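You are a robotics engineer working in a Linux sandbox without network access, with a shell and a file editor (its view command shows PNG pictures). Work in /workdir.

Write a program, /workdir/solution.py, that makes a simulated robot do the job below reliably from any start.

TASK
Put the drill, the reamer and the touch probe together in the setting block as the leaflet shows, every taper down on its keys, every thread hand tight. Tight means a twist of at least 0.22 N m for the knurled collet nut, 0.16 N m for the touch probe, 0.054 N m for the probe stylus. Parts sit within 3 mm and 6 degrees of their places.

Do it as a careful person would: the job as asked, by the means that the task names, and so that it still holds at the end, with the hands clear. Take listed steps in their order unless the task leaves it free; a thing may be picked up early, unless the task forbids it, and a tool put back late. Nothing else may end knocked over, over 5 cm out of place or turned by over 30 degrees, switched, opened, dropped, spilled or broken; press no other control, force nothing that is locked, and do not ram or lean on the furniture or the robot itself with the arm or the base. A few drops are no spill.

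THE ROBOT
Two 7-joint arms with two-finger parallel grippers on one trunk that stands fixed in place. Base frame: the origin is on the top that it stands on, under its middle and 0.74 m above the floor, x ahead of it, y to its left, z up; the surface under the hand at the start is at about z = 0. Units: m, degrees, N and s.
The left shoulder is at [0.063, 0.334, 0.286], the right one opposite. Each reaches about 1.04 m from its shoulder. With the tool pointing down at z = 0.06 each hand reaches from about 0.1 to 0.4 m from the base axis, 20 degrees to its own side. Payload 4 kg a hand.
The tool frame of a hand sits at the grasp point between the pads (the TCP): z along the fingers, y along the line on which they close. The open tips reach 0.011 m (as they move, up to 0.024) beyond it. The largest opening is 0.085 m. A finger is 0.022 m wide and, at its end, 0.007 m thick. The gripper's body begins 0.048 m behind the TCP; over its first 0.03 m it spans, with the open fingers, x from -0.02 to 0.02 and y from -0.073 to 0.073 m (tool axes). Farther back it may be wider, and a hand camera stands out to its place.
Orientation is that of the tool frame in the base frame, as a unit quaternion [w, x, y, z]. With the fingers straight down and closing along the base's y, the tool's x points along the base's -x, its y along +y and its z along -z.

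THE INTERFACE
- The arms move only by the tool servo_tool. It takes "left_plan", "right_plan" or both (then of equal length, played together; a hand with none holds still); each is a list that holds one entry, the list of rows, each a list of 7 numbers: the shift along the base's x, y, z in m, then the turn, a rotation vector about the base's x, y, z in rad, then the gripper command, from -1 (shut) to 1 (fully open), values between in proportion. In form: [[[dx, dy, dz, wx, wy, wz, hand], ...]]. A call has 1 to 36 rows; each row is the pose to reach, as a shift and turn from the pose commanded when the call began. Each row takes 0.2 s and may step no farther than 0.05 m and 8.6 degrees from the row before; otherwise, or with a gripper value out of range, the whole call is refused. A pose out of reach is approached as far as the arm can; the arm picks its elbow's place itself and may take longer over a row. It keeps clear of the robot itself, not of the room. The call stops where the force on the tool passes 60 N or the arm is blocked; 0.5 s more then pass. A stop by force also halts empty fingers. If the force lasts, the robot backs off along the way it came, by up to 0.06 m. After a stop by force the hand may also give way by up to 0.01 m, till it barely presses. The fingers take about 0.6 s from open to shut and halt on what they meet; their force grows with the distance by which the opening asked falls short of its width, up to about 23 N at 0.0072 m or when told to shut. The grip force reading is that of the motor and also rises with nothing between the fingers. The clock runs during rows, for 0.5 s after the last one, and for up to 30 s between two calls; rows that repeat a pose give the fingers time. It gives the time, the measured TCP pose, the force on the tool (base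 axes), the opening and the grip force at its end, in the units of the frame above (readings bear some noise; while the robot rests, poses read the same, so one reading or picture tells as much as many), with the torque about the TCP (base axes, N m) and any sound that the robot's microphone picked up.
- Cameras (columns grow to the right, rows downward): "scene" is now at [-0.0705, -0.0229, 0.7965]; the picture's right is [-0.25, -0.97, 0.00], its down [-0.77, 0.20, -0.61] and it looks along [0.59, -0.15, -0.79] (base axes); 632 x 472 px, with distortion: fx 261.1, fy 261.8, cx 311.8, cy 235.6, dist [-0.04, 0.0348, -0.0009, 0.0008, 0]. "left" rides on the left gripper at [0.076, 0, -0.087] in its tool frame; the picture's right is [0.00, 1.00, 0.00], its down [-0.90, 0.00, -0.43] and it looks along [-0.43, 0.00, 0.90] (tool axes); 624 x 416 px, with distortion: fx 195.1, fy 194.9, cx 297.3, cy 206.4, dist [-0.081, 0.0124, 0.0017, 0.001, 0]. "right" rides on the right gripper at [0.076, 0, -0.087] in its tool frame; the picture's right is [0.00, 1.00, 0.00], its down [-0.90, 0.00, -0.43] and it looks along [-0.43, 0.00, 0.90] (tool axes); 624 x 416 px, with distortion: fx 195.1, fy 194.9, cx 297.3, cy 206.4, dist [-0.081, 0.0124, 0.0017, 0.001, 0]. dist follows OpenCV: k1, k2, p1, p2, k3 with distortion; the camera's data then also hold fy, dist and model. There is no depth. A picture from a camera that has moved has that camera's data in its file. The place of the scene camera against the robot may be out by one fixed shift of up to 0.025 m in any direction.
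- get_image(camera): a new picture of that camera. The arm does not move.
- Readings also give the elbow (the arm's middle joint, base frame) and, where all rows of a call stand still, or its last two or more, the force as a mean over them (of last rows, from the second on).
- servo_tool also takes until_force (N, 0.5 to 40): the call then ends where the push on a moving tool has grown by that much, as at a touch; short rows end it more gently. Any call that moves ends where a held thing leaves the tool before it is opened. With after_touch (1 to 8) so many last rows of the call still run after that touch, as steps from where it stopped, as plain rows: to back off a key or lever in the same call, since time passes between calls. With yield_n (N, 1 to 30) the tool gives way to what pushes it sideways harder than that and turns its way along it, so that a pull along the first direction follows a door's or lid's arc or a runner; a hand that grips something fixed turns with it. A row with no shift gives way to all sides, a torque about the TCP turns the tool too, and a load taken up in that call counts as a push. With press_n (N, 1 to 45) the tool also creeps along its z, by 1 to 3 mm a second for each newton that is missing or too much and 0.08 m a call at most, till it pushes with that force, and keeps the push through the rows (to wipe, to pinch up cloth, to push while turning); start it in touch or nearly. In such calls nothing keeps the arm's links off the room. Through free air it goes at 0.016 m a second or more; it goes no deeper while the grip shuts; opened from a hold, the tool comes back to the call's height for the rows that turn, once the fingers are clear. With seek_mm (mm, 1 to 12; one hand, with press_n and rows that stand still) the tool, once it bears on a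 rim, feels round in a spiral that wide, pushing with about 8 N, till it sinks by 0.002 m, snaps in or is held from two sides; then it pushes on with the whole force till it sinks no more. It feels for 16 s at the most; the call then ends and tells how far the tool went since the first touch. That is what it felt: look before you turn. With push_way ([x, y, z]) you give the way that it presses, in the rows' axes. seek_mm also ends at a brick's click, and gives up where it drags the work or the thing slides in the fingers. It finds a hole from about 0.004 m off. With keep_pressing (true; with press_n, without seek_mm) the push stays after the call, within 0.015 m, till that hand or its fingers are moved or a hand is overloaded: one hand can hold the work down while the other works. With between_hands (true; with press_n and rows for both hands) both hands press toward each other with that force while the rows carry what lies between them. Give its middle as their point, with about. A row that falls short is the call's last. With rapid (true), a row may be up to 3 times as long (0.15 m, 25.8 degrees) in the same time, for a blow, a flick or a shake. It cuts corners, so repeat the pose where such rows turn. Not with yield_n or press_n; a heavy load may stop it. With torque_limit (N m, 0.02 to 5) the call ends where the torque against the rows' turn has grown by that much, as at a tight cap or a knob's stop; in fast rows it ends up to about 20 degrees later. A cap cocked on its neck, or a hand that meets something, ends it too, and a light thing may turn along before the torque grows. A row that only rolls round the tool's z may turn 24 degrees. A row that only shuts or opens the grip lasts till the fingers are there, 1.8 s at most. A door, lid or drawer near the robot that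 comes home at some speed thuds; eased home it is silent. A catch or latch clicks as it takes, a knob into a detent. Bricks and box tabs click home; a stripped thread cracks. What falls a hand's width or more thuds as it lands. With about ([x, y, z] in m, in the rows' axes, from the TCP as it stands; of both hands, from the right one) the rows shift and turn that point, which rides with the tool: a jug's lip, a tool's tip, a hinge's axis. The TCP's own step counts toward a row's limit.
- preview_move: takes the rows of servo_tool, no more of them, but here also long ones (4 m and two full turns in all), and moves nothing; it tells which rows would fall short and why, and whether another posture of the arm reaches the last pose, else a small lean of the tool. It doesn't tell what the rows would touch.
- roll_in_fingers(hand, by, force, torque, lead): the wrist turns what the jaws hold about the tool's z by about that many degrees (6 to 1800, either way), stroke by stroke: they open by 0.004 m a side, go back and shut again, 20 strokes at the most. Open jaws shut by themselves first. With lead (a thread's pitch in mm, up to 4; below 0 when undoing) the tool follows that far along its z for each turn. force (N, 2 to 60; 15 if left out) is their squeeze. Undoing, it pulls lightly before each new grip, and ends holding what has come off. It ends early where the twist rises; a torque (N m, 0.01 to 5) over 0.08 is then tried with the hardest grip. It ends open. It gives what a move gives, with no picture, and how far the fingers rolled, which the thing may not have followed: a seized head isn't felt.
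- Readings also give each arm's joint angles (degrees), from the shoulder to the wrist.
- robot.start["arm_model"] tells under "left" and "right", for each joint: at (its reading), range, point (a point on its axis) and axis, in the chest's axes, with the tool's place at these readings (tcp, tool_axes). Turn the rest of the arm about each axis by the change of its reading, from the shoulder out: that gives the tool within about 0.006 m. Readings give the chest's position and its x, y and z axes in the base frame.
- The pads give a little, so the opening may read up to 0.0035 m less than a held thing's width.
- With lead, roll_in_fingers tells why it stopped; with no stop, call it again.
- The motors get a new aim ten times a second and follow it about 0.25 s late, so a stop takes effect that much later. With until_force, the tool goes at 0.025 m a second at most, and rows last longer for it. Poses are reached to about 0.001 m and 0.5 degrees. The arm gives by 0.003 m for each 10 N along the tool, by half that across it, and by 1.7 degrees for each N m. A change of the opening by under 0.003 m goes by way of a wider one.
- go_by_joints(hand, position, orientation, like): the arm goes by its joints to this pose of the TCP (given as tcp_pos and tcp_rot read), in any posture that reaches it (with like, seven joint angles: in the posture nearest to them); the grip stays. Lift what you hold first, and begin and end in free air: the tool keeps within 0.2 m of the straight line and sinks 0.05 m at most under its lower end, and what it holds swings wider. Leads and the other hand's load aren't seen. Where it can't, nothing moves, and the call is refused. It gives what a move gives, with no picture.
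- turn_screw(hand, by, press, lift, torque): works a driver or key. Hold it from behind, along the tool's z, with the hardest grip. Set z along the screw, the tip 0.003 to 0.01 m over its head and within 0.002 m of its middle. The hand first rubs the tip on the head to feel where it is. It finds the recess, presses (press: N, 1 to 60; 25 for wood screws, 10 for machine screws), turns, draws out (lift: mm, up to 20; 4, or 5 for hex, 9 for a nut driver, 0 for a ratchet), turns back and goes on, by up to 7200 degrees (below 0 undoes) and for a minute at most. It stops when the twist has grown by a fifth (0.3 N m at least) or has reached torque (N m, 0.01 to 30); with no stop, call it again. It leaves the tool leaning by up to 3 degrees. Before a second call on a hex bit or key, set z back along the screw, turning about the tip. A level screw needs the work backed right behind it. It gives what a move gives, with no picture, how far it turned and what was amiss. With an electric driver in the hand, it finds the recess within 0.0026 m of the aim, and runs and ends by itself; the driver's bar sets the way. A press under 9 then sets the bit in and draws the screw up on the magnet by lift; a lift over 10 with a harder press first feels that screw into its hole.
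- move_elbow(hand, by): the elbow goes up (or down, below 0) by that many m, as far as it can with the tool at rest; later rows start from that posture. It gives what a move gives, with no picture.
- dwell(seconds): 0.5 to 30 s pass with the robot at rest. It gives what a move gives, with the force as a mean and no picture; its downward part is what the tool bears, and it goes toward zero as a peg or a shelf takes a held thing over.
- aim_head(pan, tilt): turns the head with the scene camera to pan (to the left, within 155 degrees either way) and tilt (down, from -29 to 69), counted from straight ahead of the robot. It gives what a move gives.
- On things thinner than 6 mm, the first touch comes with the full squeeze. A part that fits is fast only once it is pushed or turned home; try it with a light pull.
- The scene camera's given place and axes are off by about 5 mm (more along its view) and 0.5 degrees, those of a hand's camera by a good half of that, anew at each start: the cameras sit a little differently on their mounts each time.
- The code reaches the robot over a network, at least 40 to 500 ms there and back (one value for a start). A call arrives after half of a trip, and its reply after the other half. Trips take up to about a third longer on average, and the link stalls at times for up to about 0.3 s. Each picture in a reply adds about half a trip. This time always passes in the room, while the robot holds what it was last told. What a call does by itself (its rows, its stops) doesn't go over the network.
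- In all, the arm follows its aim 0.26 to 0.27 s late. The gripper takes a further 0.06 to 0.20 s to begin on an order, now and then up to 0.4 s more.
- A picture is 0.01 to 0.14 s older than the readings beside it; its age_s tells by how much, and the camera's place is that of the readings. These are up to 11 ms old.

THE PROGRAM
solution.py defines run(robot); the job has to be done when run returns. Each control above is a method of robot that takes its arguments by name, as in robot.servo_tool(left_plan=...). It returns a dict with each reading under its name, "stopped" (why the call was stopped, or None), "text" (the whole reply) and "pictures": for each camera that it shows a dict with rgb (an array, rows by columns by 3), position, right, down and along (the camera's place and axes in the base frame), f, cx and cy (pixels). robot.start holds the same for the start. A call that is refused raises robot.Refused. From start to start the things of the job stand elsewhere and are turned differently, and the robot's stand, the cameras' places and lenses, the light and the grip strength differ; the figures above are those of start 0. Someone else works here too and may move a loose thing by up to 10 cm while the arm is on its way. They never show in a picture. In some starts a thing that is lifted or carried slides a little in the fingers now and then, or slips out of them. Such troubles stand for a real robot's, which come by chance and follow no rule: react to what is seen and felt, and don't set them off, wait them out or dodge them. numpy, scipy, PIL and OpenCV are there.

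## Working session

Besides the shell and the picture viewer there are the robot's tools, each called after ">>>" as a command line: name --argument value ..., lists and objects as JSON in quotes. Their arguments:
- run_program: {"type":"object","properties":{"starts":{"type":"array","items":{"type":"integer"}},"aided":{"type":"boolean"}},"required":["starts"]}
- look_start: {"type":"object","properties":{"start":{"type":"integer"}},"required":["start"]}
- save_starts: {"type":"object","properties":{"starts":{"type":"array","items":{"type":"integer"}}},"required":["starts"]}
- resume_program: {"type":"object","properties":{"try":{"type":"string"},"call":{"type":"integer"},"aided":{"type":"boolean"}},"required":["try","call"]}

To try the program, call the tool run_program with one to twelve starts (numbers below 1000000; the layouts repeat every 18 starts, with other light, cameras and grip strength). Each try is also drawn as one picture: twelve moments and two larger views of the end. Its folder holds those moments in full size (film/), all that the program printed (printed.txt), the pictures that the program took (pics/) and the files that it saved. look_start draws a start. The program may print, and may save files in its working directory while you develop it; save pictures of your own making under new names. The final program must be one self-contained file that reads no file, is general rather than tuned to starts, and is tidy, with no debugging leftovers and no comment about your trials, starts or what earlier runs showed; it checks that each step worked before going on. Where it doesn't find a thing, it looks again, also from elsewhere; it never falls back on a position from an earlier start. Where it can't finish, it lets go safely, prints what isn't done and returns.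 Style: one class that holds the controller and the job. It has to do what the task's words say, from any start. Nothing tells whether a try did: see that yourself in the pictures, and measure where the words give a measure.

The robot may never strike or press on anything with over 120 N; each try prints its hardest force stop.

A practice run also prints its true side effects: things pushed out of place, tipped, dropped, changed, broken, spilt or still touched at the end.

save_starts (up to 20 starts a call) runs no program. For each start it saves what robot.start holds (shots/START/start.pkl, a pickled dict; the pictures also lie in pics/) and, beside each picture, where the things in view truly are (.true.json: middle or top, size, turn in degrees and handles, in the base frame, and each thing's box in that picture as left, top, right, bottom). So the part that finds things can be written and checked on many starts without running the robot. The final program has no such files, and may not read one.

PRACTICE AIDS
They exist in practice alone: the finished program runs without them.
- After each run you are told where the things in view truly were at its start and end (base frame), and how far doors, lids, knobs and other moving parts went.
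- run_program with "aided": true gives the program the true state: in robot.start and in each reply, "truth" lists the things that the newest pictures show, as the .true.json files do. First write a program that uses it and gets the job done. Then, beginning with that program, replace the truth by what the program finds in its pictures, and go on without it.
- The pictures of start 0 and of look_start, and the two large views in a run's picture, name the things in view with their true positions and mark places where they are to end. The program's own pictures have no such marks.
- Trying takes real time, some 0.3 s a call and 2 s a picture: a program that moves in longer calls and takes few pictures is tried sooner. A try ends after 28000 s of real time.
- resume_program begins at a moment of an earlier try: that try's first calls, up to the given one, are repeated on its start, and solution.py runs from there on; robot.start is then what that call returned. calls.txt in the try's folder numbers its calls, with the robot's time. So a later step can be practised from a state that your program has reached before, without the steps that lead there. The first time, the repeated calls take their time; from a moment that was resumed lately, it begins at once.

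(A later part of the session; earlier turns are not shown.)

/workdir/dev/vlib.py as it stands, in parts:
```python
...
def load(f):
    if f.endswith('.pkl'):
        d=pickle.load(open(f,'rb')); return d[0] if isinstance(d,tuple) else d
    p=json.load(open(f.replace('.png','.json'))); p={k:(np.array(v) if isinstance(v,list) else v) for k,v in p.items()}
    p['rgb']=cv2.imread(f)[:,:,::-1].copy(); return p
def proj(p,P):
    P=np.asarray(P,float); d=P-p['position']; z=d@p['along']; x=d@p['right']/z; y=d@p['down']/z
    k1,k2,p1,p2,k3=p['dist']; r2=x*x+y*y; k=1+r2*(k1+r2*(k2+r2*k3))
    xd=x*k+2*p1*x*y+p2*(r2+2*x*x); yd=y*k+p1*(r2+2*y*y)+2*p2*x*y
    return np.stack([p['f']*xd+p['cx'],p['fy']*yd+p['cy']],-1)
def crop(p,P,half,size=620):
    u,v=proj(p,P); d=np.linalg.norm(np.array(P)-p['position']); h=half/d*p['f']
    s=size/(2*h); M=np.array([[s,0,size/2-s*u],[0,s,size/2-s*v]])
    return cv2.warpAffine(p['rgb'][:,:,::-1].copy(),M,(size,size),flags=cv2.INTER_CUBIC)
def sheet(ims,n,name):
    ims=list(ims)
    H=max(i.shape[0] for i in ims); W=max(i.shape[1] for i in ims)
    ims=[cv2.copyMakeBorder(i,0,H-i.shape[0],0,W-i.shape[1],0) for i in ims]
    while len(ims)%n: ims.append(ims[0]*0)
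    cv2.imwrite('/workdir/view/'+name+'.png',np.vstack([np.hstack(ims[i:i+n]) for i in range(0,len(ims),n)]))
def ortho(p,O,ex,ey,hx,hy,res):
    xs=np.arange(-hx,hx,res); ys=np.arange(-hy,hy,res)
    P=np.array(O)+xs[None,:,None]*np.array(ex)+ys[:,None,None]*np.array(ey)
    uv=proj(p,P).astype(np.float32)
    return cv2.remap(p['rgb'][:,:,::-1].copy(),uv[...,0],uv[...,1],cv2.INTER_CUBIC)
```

View /workdir/view/a.png

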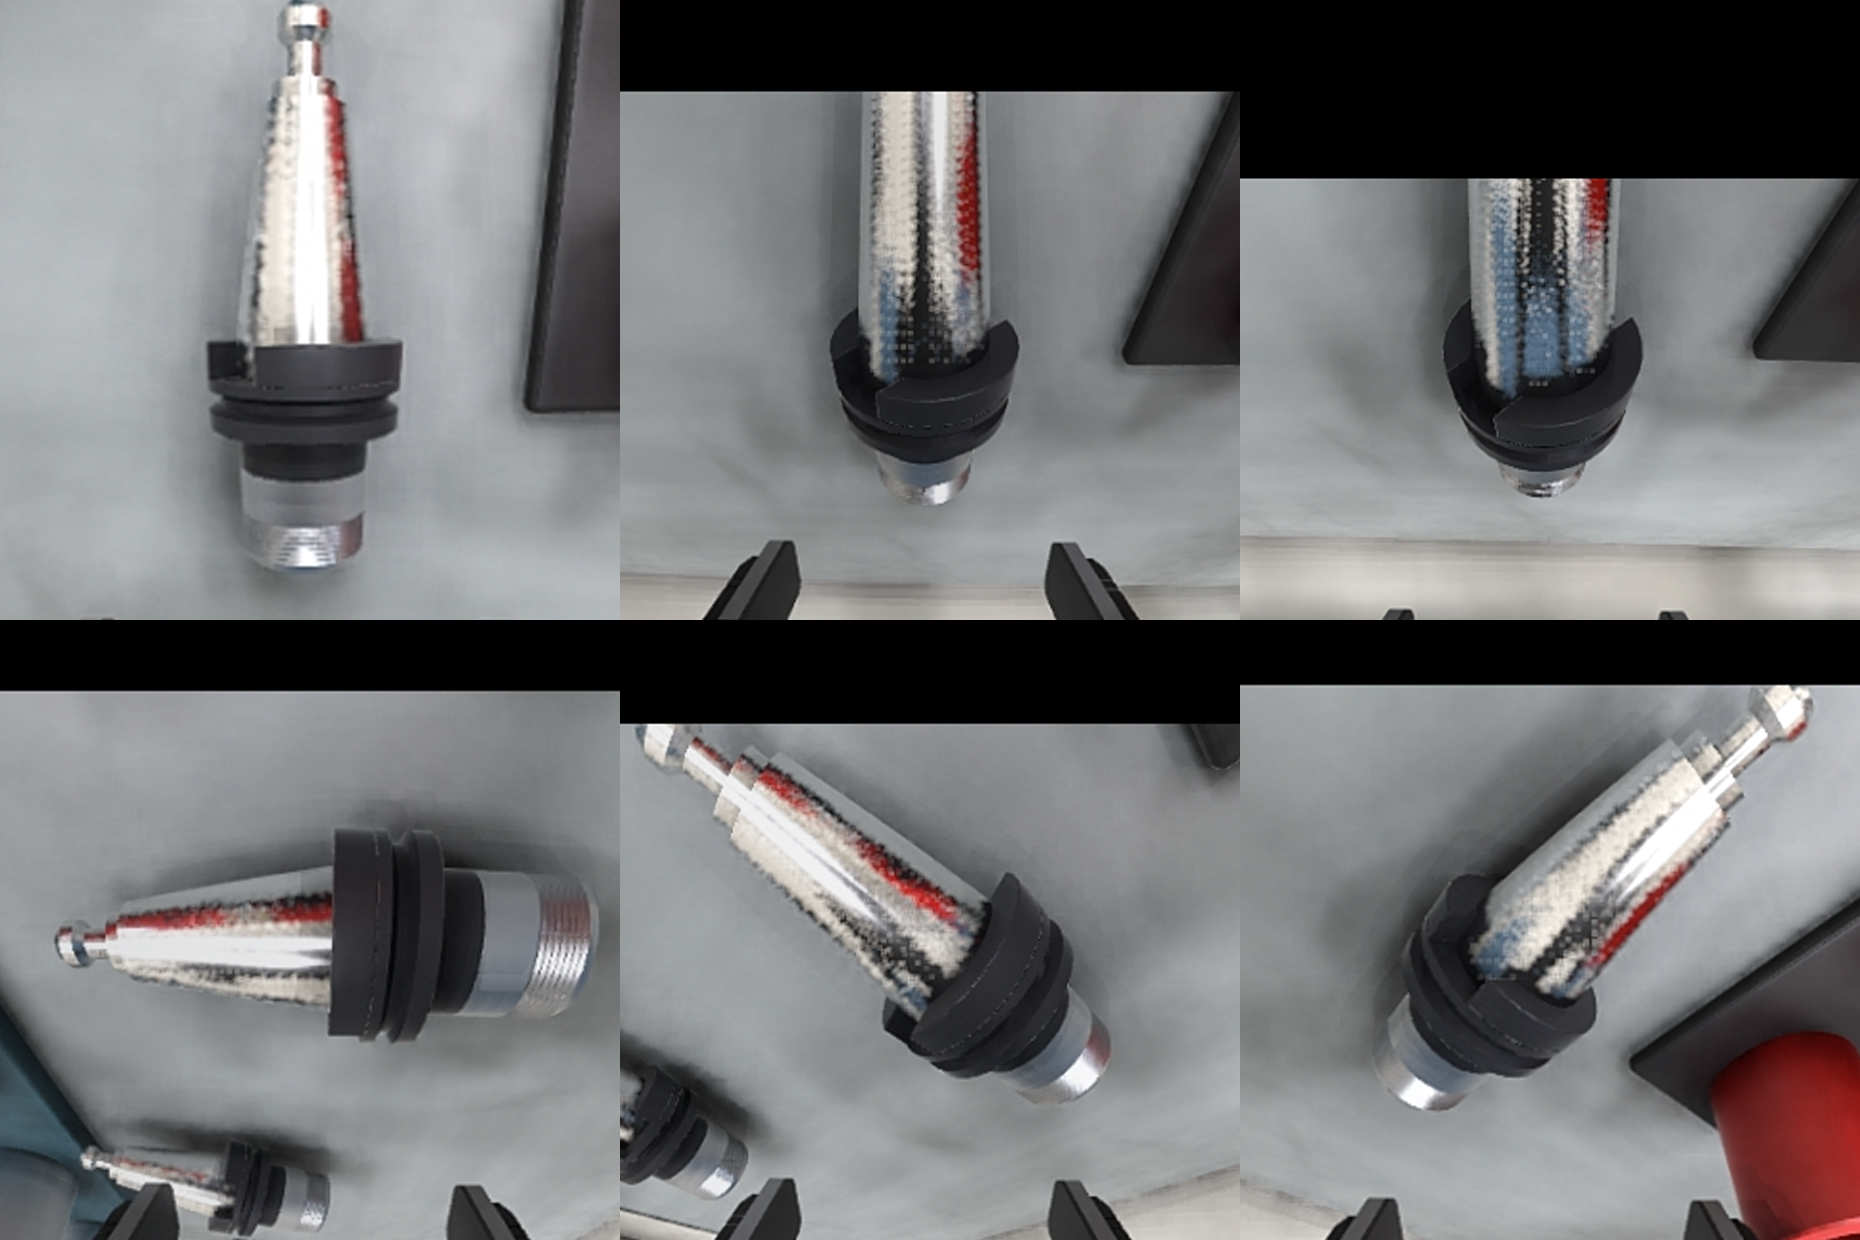

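View /workdir/view/b.png

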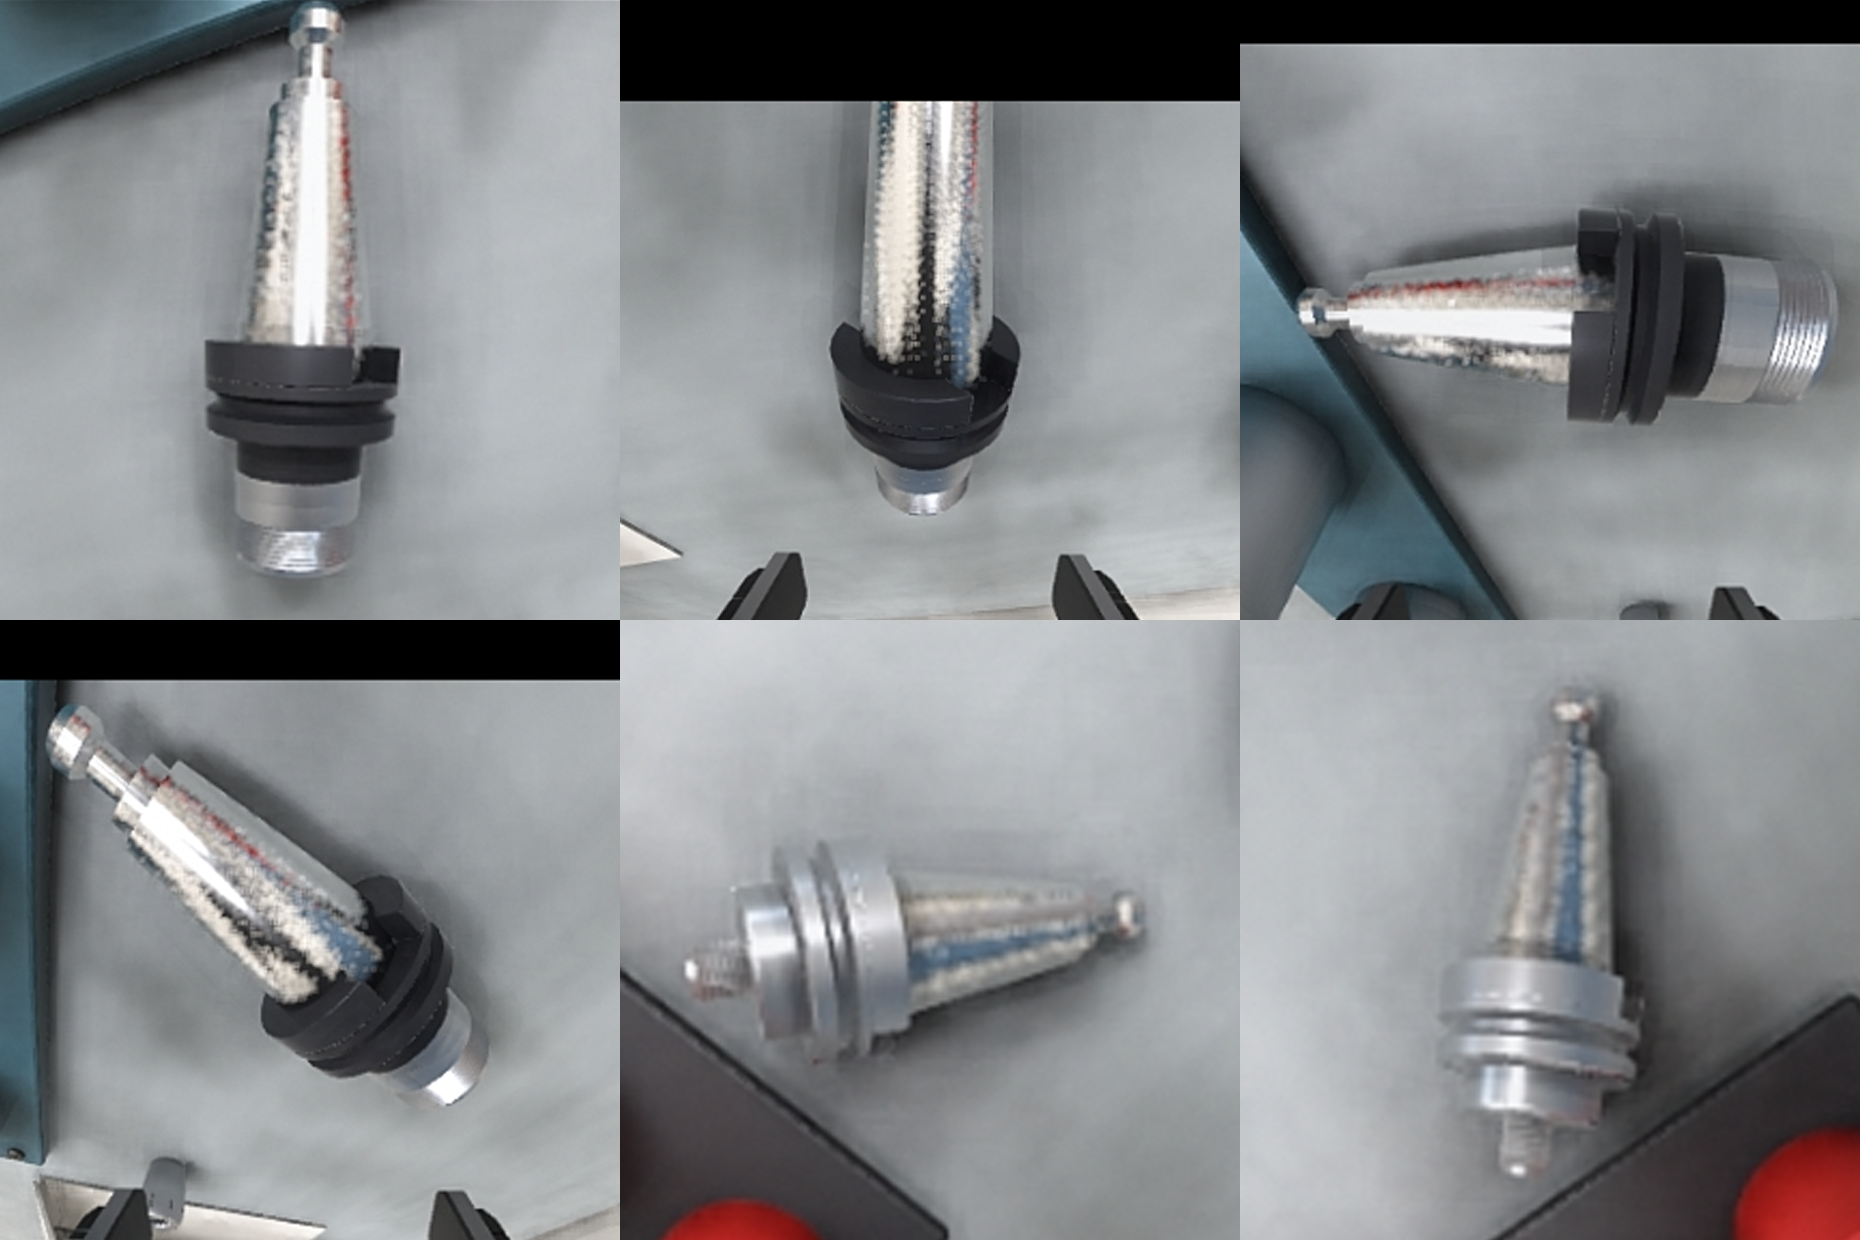

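```bash
cd /workdir/dev; python3 -c "
from vlib import *
d='../runs/004_start8/'
L=lambda n:load(d+n+'.pkl')
sheet([crop(L('nut0'),[0.225,-0.282,0.014],0.035,460),crop(L('col0'),[0.132,-0.209,0.017],0.035,460),crop(L('pro0'),[0.242,-0.152,0.021],0.035,460),crop(L('pro1'),[0.242,-0.152,0.021],0.035,460),
crop(L('brd2'),[0.419,-0.401,0.05],0.08,460),crop(L('brd2'),[0.378,-0.445,0.04],0.04,460),crop(L('brd0'),[0.419,-0.401,0.05],0.09,460),crop(L('brd1'),[0.419,-0.401,0.05],0.09,460)],4,'a')
sheet([cv2.resize(L(f'blk{i}')['rgb'][:300,:,::-1],None,fx=1.5,fy=1.5,interpolation=cv2.INTER_CUBIC) for i in (0,1,2,3)],2,'b')
"
```

```text
(no output)
```

View /workdir/view/a.png

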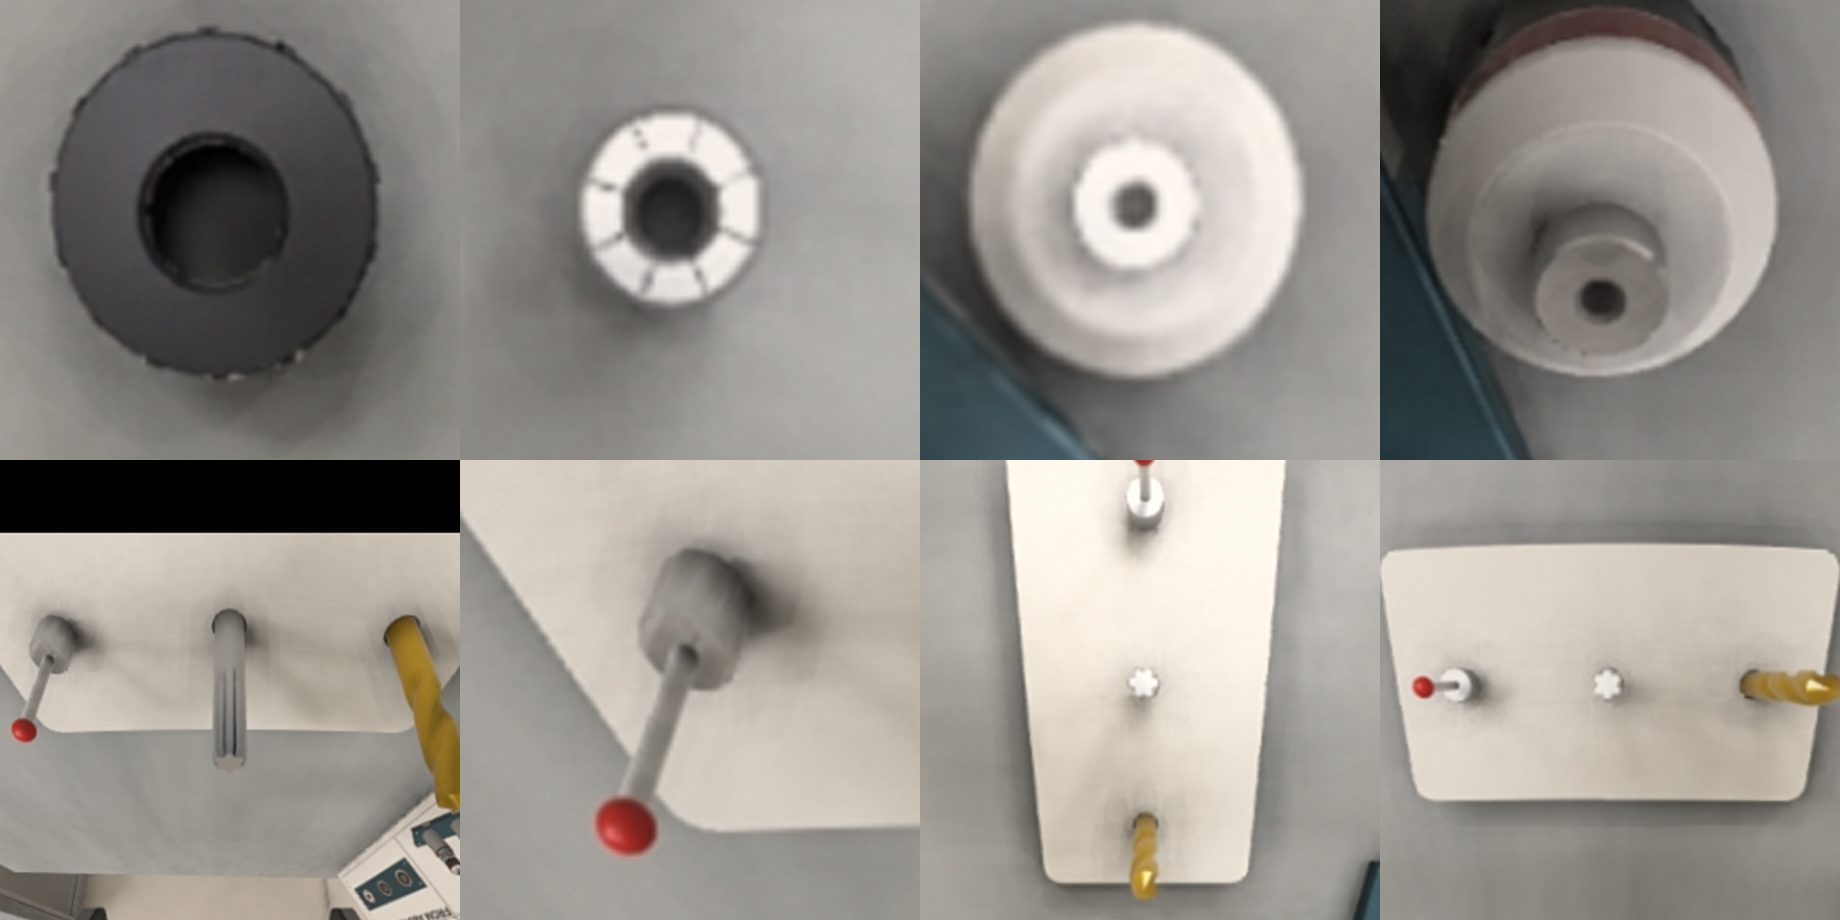

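View /workdir/view/b.png

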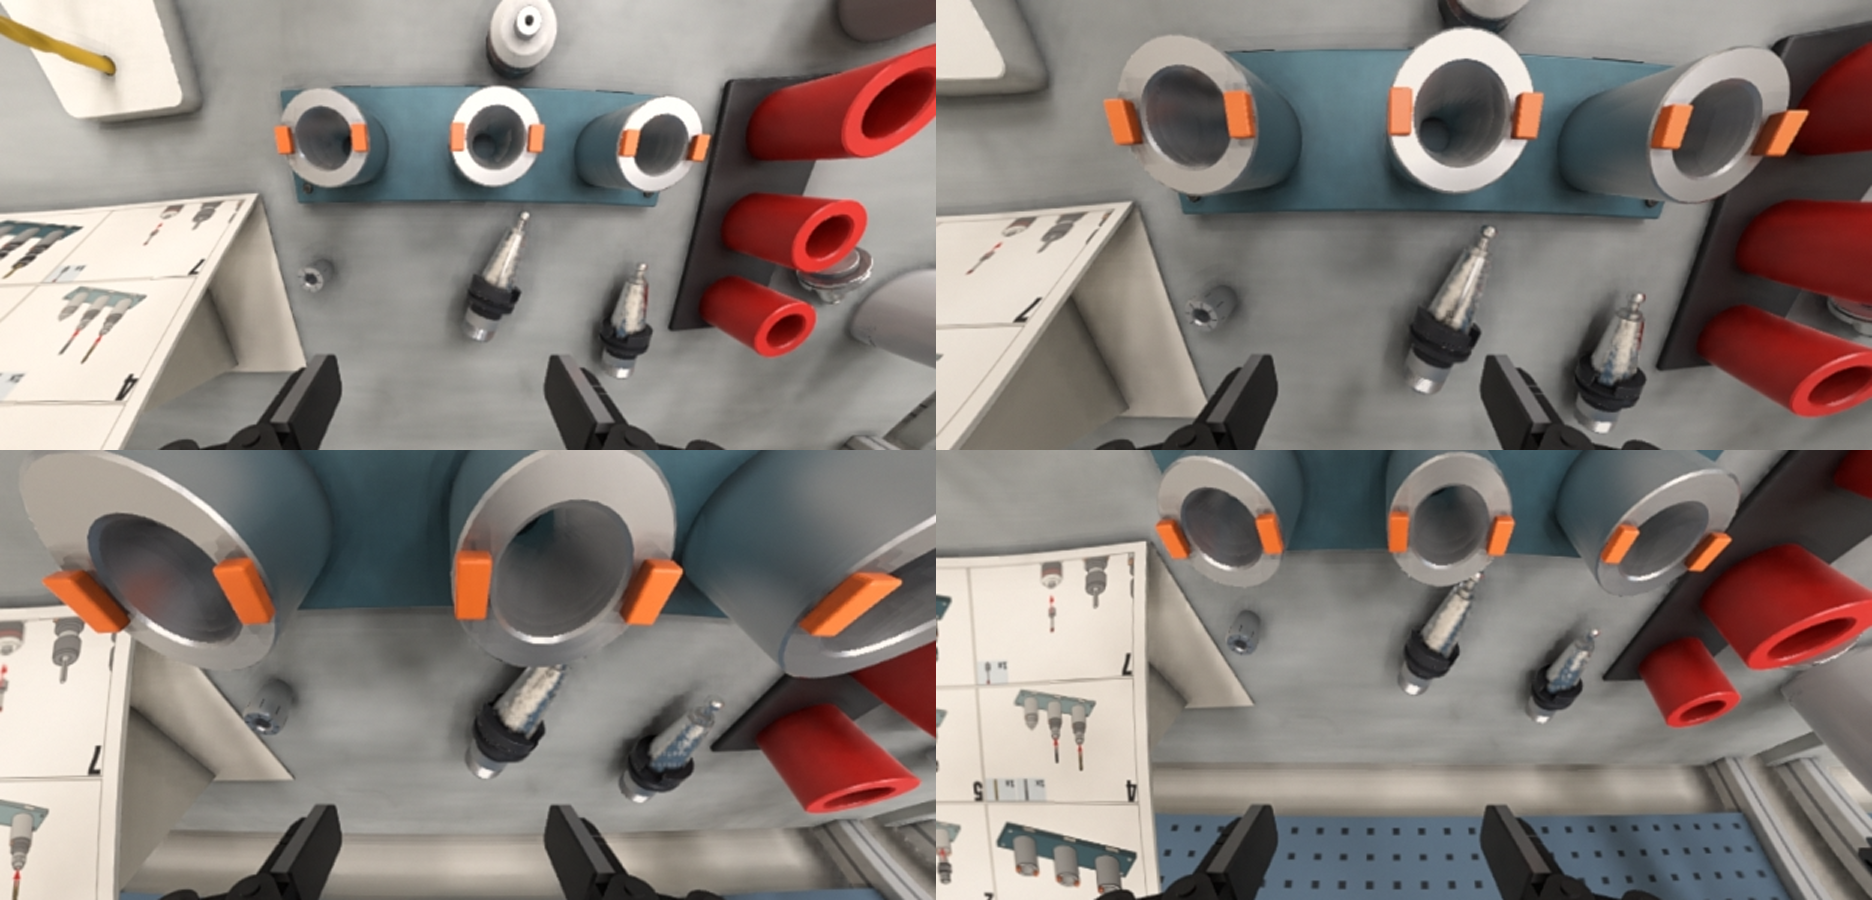

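```bash
cd /workdir/dev; cat >> vlib.py <<'EOF'
def ray(p,uv):
    uv=np.asarray(uv,float).reshape(-1,1,2)
    K=np.array([[p['f'],0,p['cx']],[0,p['fy'],p['cy']],[0,0,1]])
    n=cv2.undistortPointsIter(uv,K,np.array(p['dist'],float),None,None,(3,50,1e-8)).reshape(-1,2)
    d=n[:,:1]*p['right']+n[:,1:]*p['down']+p['along']
    return d/np.linalg.norm(d,axis=1,keepdims=True)
def tri(obs):
    A=np.zeros((3,3)); b=np.zeros(3)
    for p,uv in obs:
        d=ray(p,uv)[0]; M=np.eye(3)-np.outer(d,d); A+=M; b+=M@p['position']
    X=np.linalg.solve(A,b); return X,[np.round(proj(p,X)-uv,1) for p,uv in obs]
def grid(im,hx,hy,res,step=0.01):
    im=im.copy()
    for x in np.arange(-int(hx/step),int(hx/step)+1)*step:
        u=int(round((x+hx)/res)); im[::4,min(u,im.shape[1]-1)]=(0,255,0); cv2.putText(im,f'{x*1000:.0f}',(u+1,12),0,0.4,(0,255,255),1)
    for y in np.arange(-int(hy/step),int(hy/step)+1)*step:
        v=int(round((y+hy)/res)); im[min(v,im.shape[0]-1),::4]=(0,255,0); cv2.putText(im,f'{y*1000:.0f}',(1,v-1),0,0.4,(0,255,255),1)
    return im
EOF
python3 -c "
from vlib import *
d='../runs/004_start8/'
L=lambda n:load(d+n+'.pkl')
P=[L(f'blk{i}') for i in range(5)]
def keys(p):
    h=cv2.cvtColor(p['rgb'],cv2.COLOR_RGB2HSV); m=((h[...,0]>6)&(h[...,0]<17)&(h[...,1]>120)).astype(np.uint8)
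    n,l,st,c=cv2.connectedComponentsWithStats(m); c=c[1:][st[1:,4]>40]; return c[np.argsort(c[:,0])]
K=[keys(p) for p in P]
print([len(k) for k in K])
X=[]
for j in range(6):
    x,e=tri([(P[i],K[i][j]) for i in (0,1,3)]); print(x,e); X.append(x)
X=np.array(X); c=X.mean(0); ex=X[0]-X[5]; ex[2]=0; ex/=np.linalg.norm(ex); ey=np.array([ex[1],-ex[0],0]); print(c,ex,(X-c)@ex)
ims=[]
for i,z in ((1,0.084),(0,0.084),(0,0.012)):
    ims.append(grid(ortho(P[i],[c[0],c[1],z],ex,ey,0.16,0.05,0.00018),0.16,0.05,0.00018))
sheet(ims,1,'a')
"
```

```text
[6, 6, 5, 6, 4]
[ 0.394  -0.2079  0.0804] [array([0.4, 0.1]), array([ 1.6, -0.3]), array([-1.5,  0.7])]
[ 0.3628 -0.1764  0.08  ] [array([0.4, 0. ]), array([ 0.8, -0. ]), array([-1.1,  0.2])]
[ 0.3227 -0.1359  0.0796] [array([ 0.4, -0.3]), array([-0.1,  0.4]), array([-0.5,  0. ])]
[ 0.291  -0.1039  0.0803] [array([ 0.3, -0. ]), array([-1. , -0.2]), array([0.4, 0.2])]
[ 0.251  -0.0635  0.0803] [array([-0.1,  0. ]), array([-1.4, -0.2]), array([1. , 0.5])]
[ 0.2198 -0.0322  0.081 ] [array([-0. , -0.2]), array([-1.8,  0.1]), array([0.9, 0.6])]
[ 0.3069 -0.12    0.0803] [ 0.7039 -0.7103  0.    ] [ 0.1238  0.0795  0.0225 -0.0226 -0.0794 -0.1237]
```

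View /workdir/view/a.png

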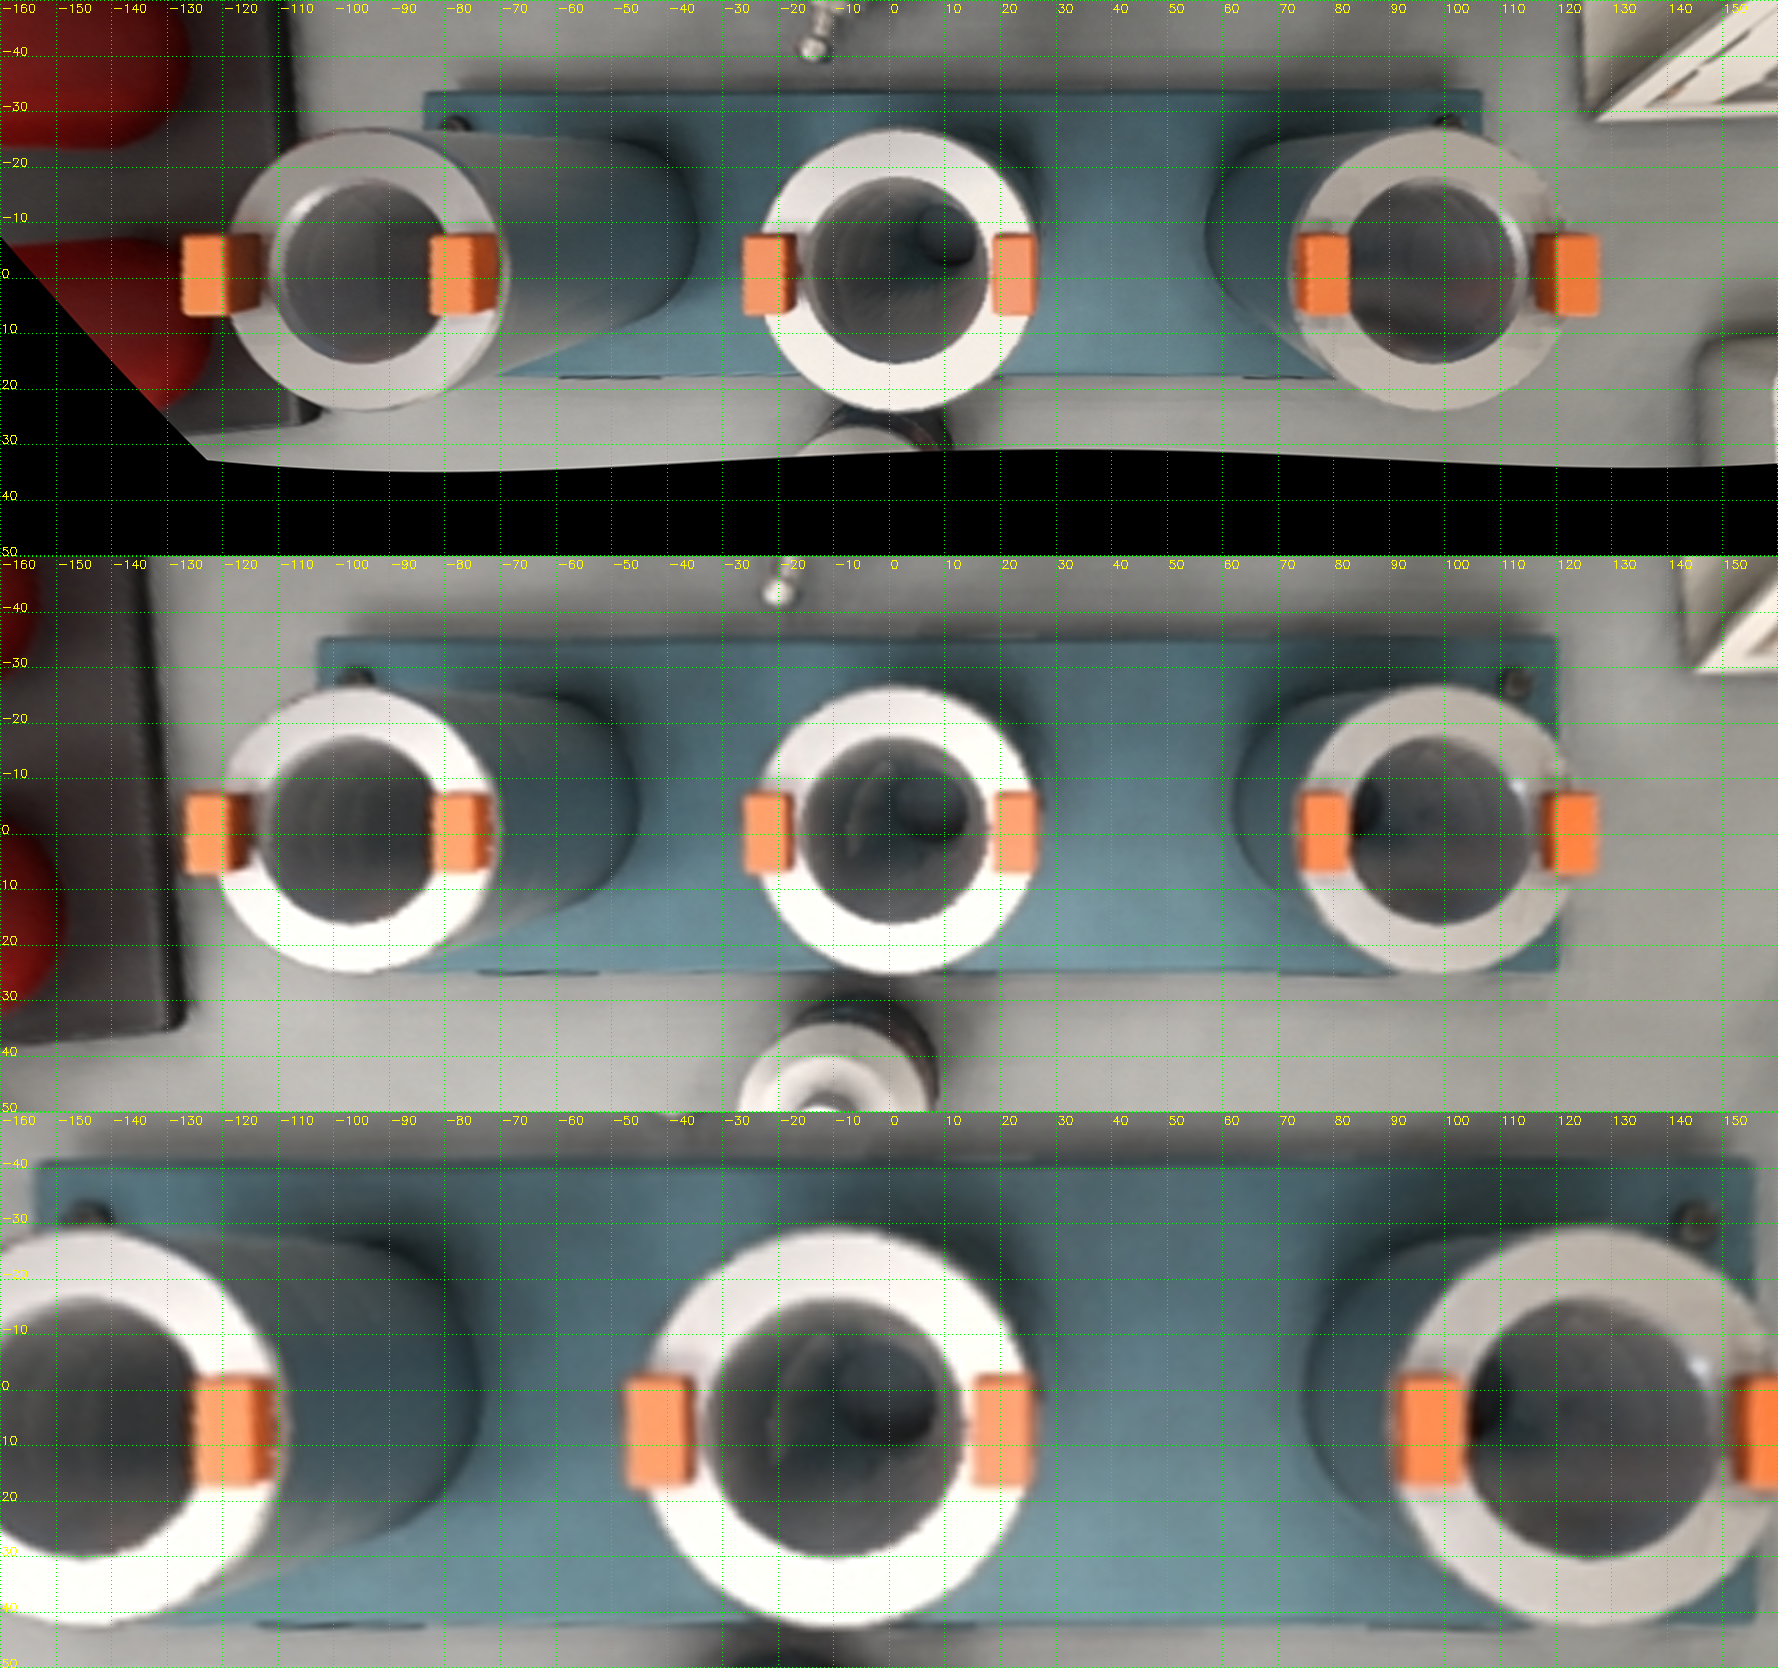

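```bash
cd /workdir/dev; python3 -c "
from vlib import *
d='../runs/004_start8/'
L=lambda n:load(d+n+'.pkl')
def u(a): return np.array([np.cos(np.radians(a)),np.sin(np.radians(a)),0])
ims=[]
ims.append(grid(ortho(L('chA0'),[0.306,0.095,0.023],u(48),u(-42),0.075,0.03,0.0001),0.075,0.03,0.0001))
a=u(-83.5); t=np.radians(15.5); ax=a*np.cos(t)+np.array([0,0,np.sin(t)])
ims.append(grid(ortho(L('sh1'),[0.123,0.211,0.019],ax,u(-173.5),0.075,0.03,0.0001),0.075,0.03,0.0001))
sheet(ims,1,'a')
"
```

```text
(no output)
```

View /workdir/view/a.png

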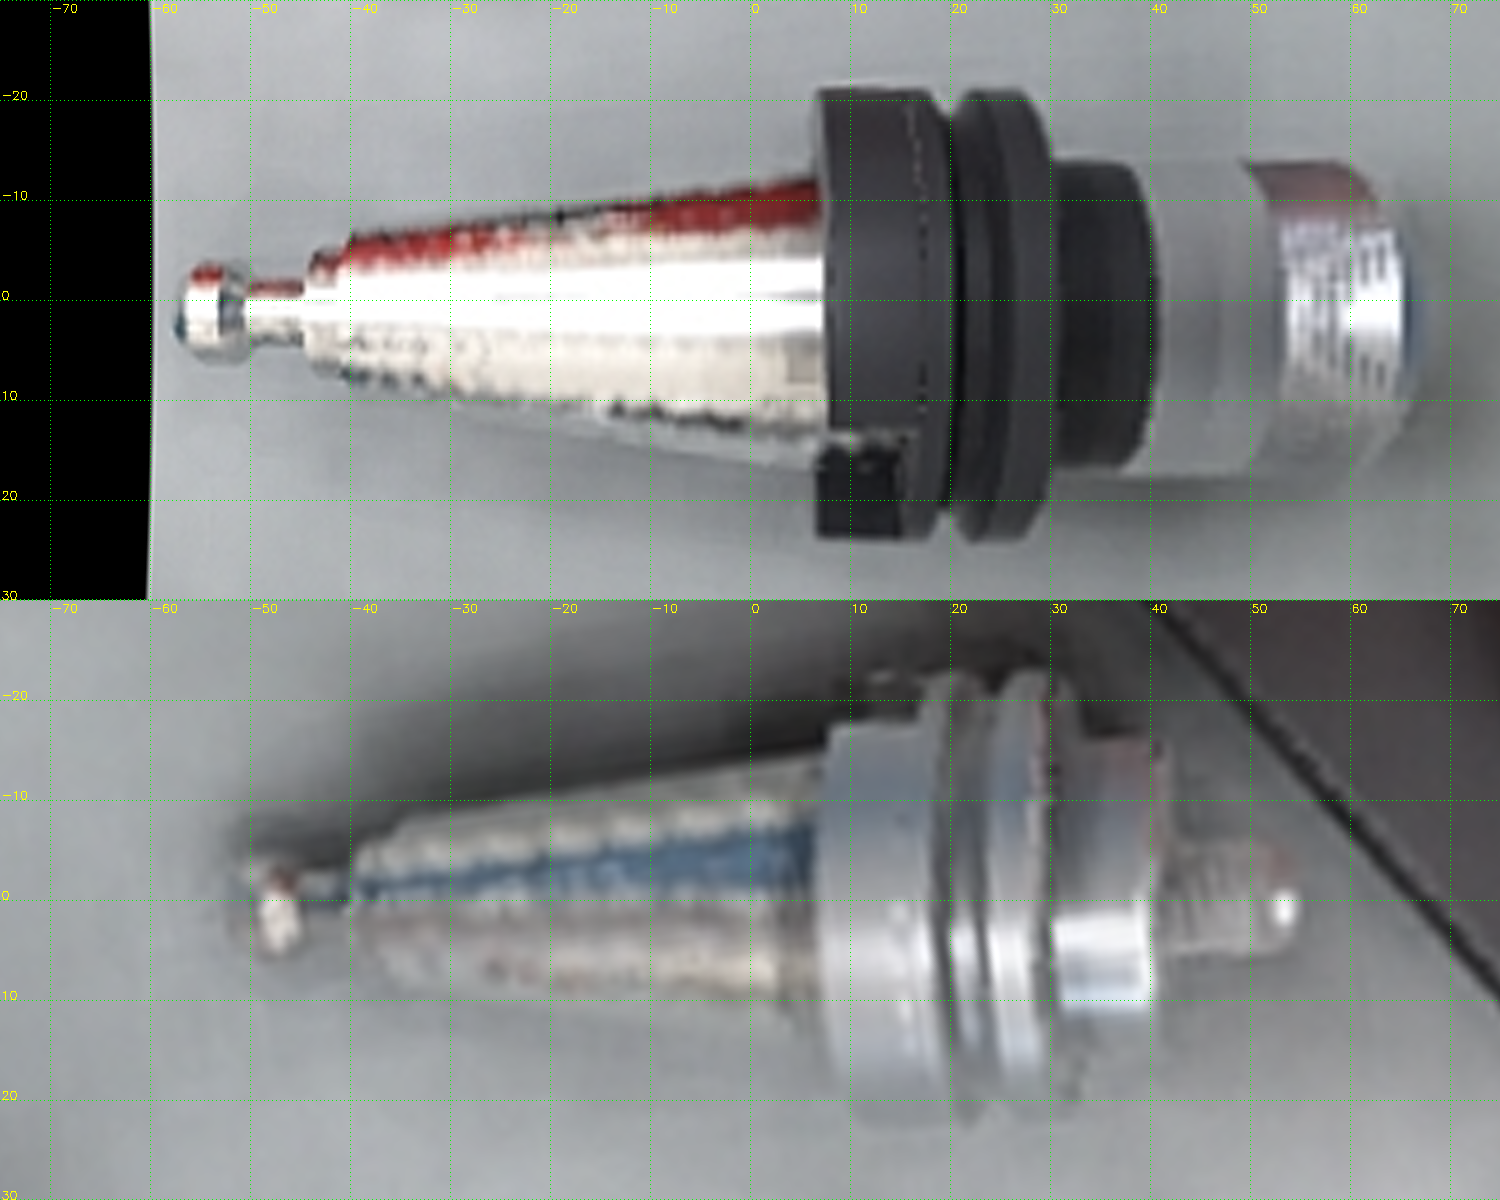

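>>> save_starts --starts '[18,22,25,26,40,1004,5003]'

```text
shots/18: start.pkl, pics/000_scene.true.json, pics/000_right.true.json, pics/000_left.true.json
shots/22: start.pkl, pics/000_scene.true.json, pics/000_right.true.json, pics/000_left.true.json
shots/25: start.pkl, pics/000_scene.true.json, pics/000_right.true.json, pics/000_left.true.json
shots/26: start.pkl, pics/000_scene.true.json, pics/000_right.true.json, pics/000_left.true.json
shots/40: start.pkl, pics/000_scene.true.json, pics/000_right.true.json, pics/000_left.true.json
shots/1004: start.pkl, pics/000_scene.true.json, pics/000_right.true.json, pics/000_left.true.json
shots/5003: start.pkl, pics/000_scene.true.json, pics/000_right.true.json, pics/000_left.true.json
```

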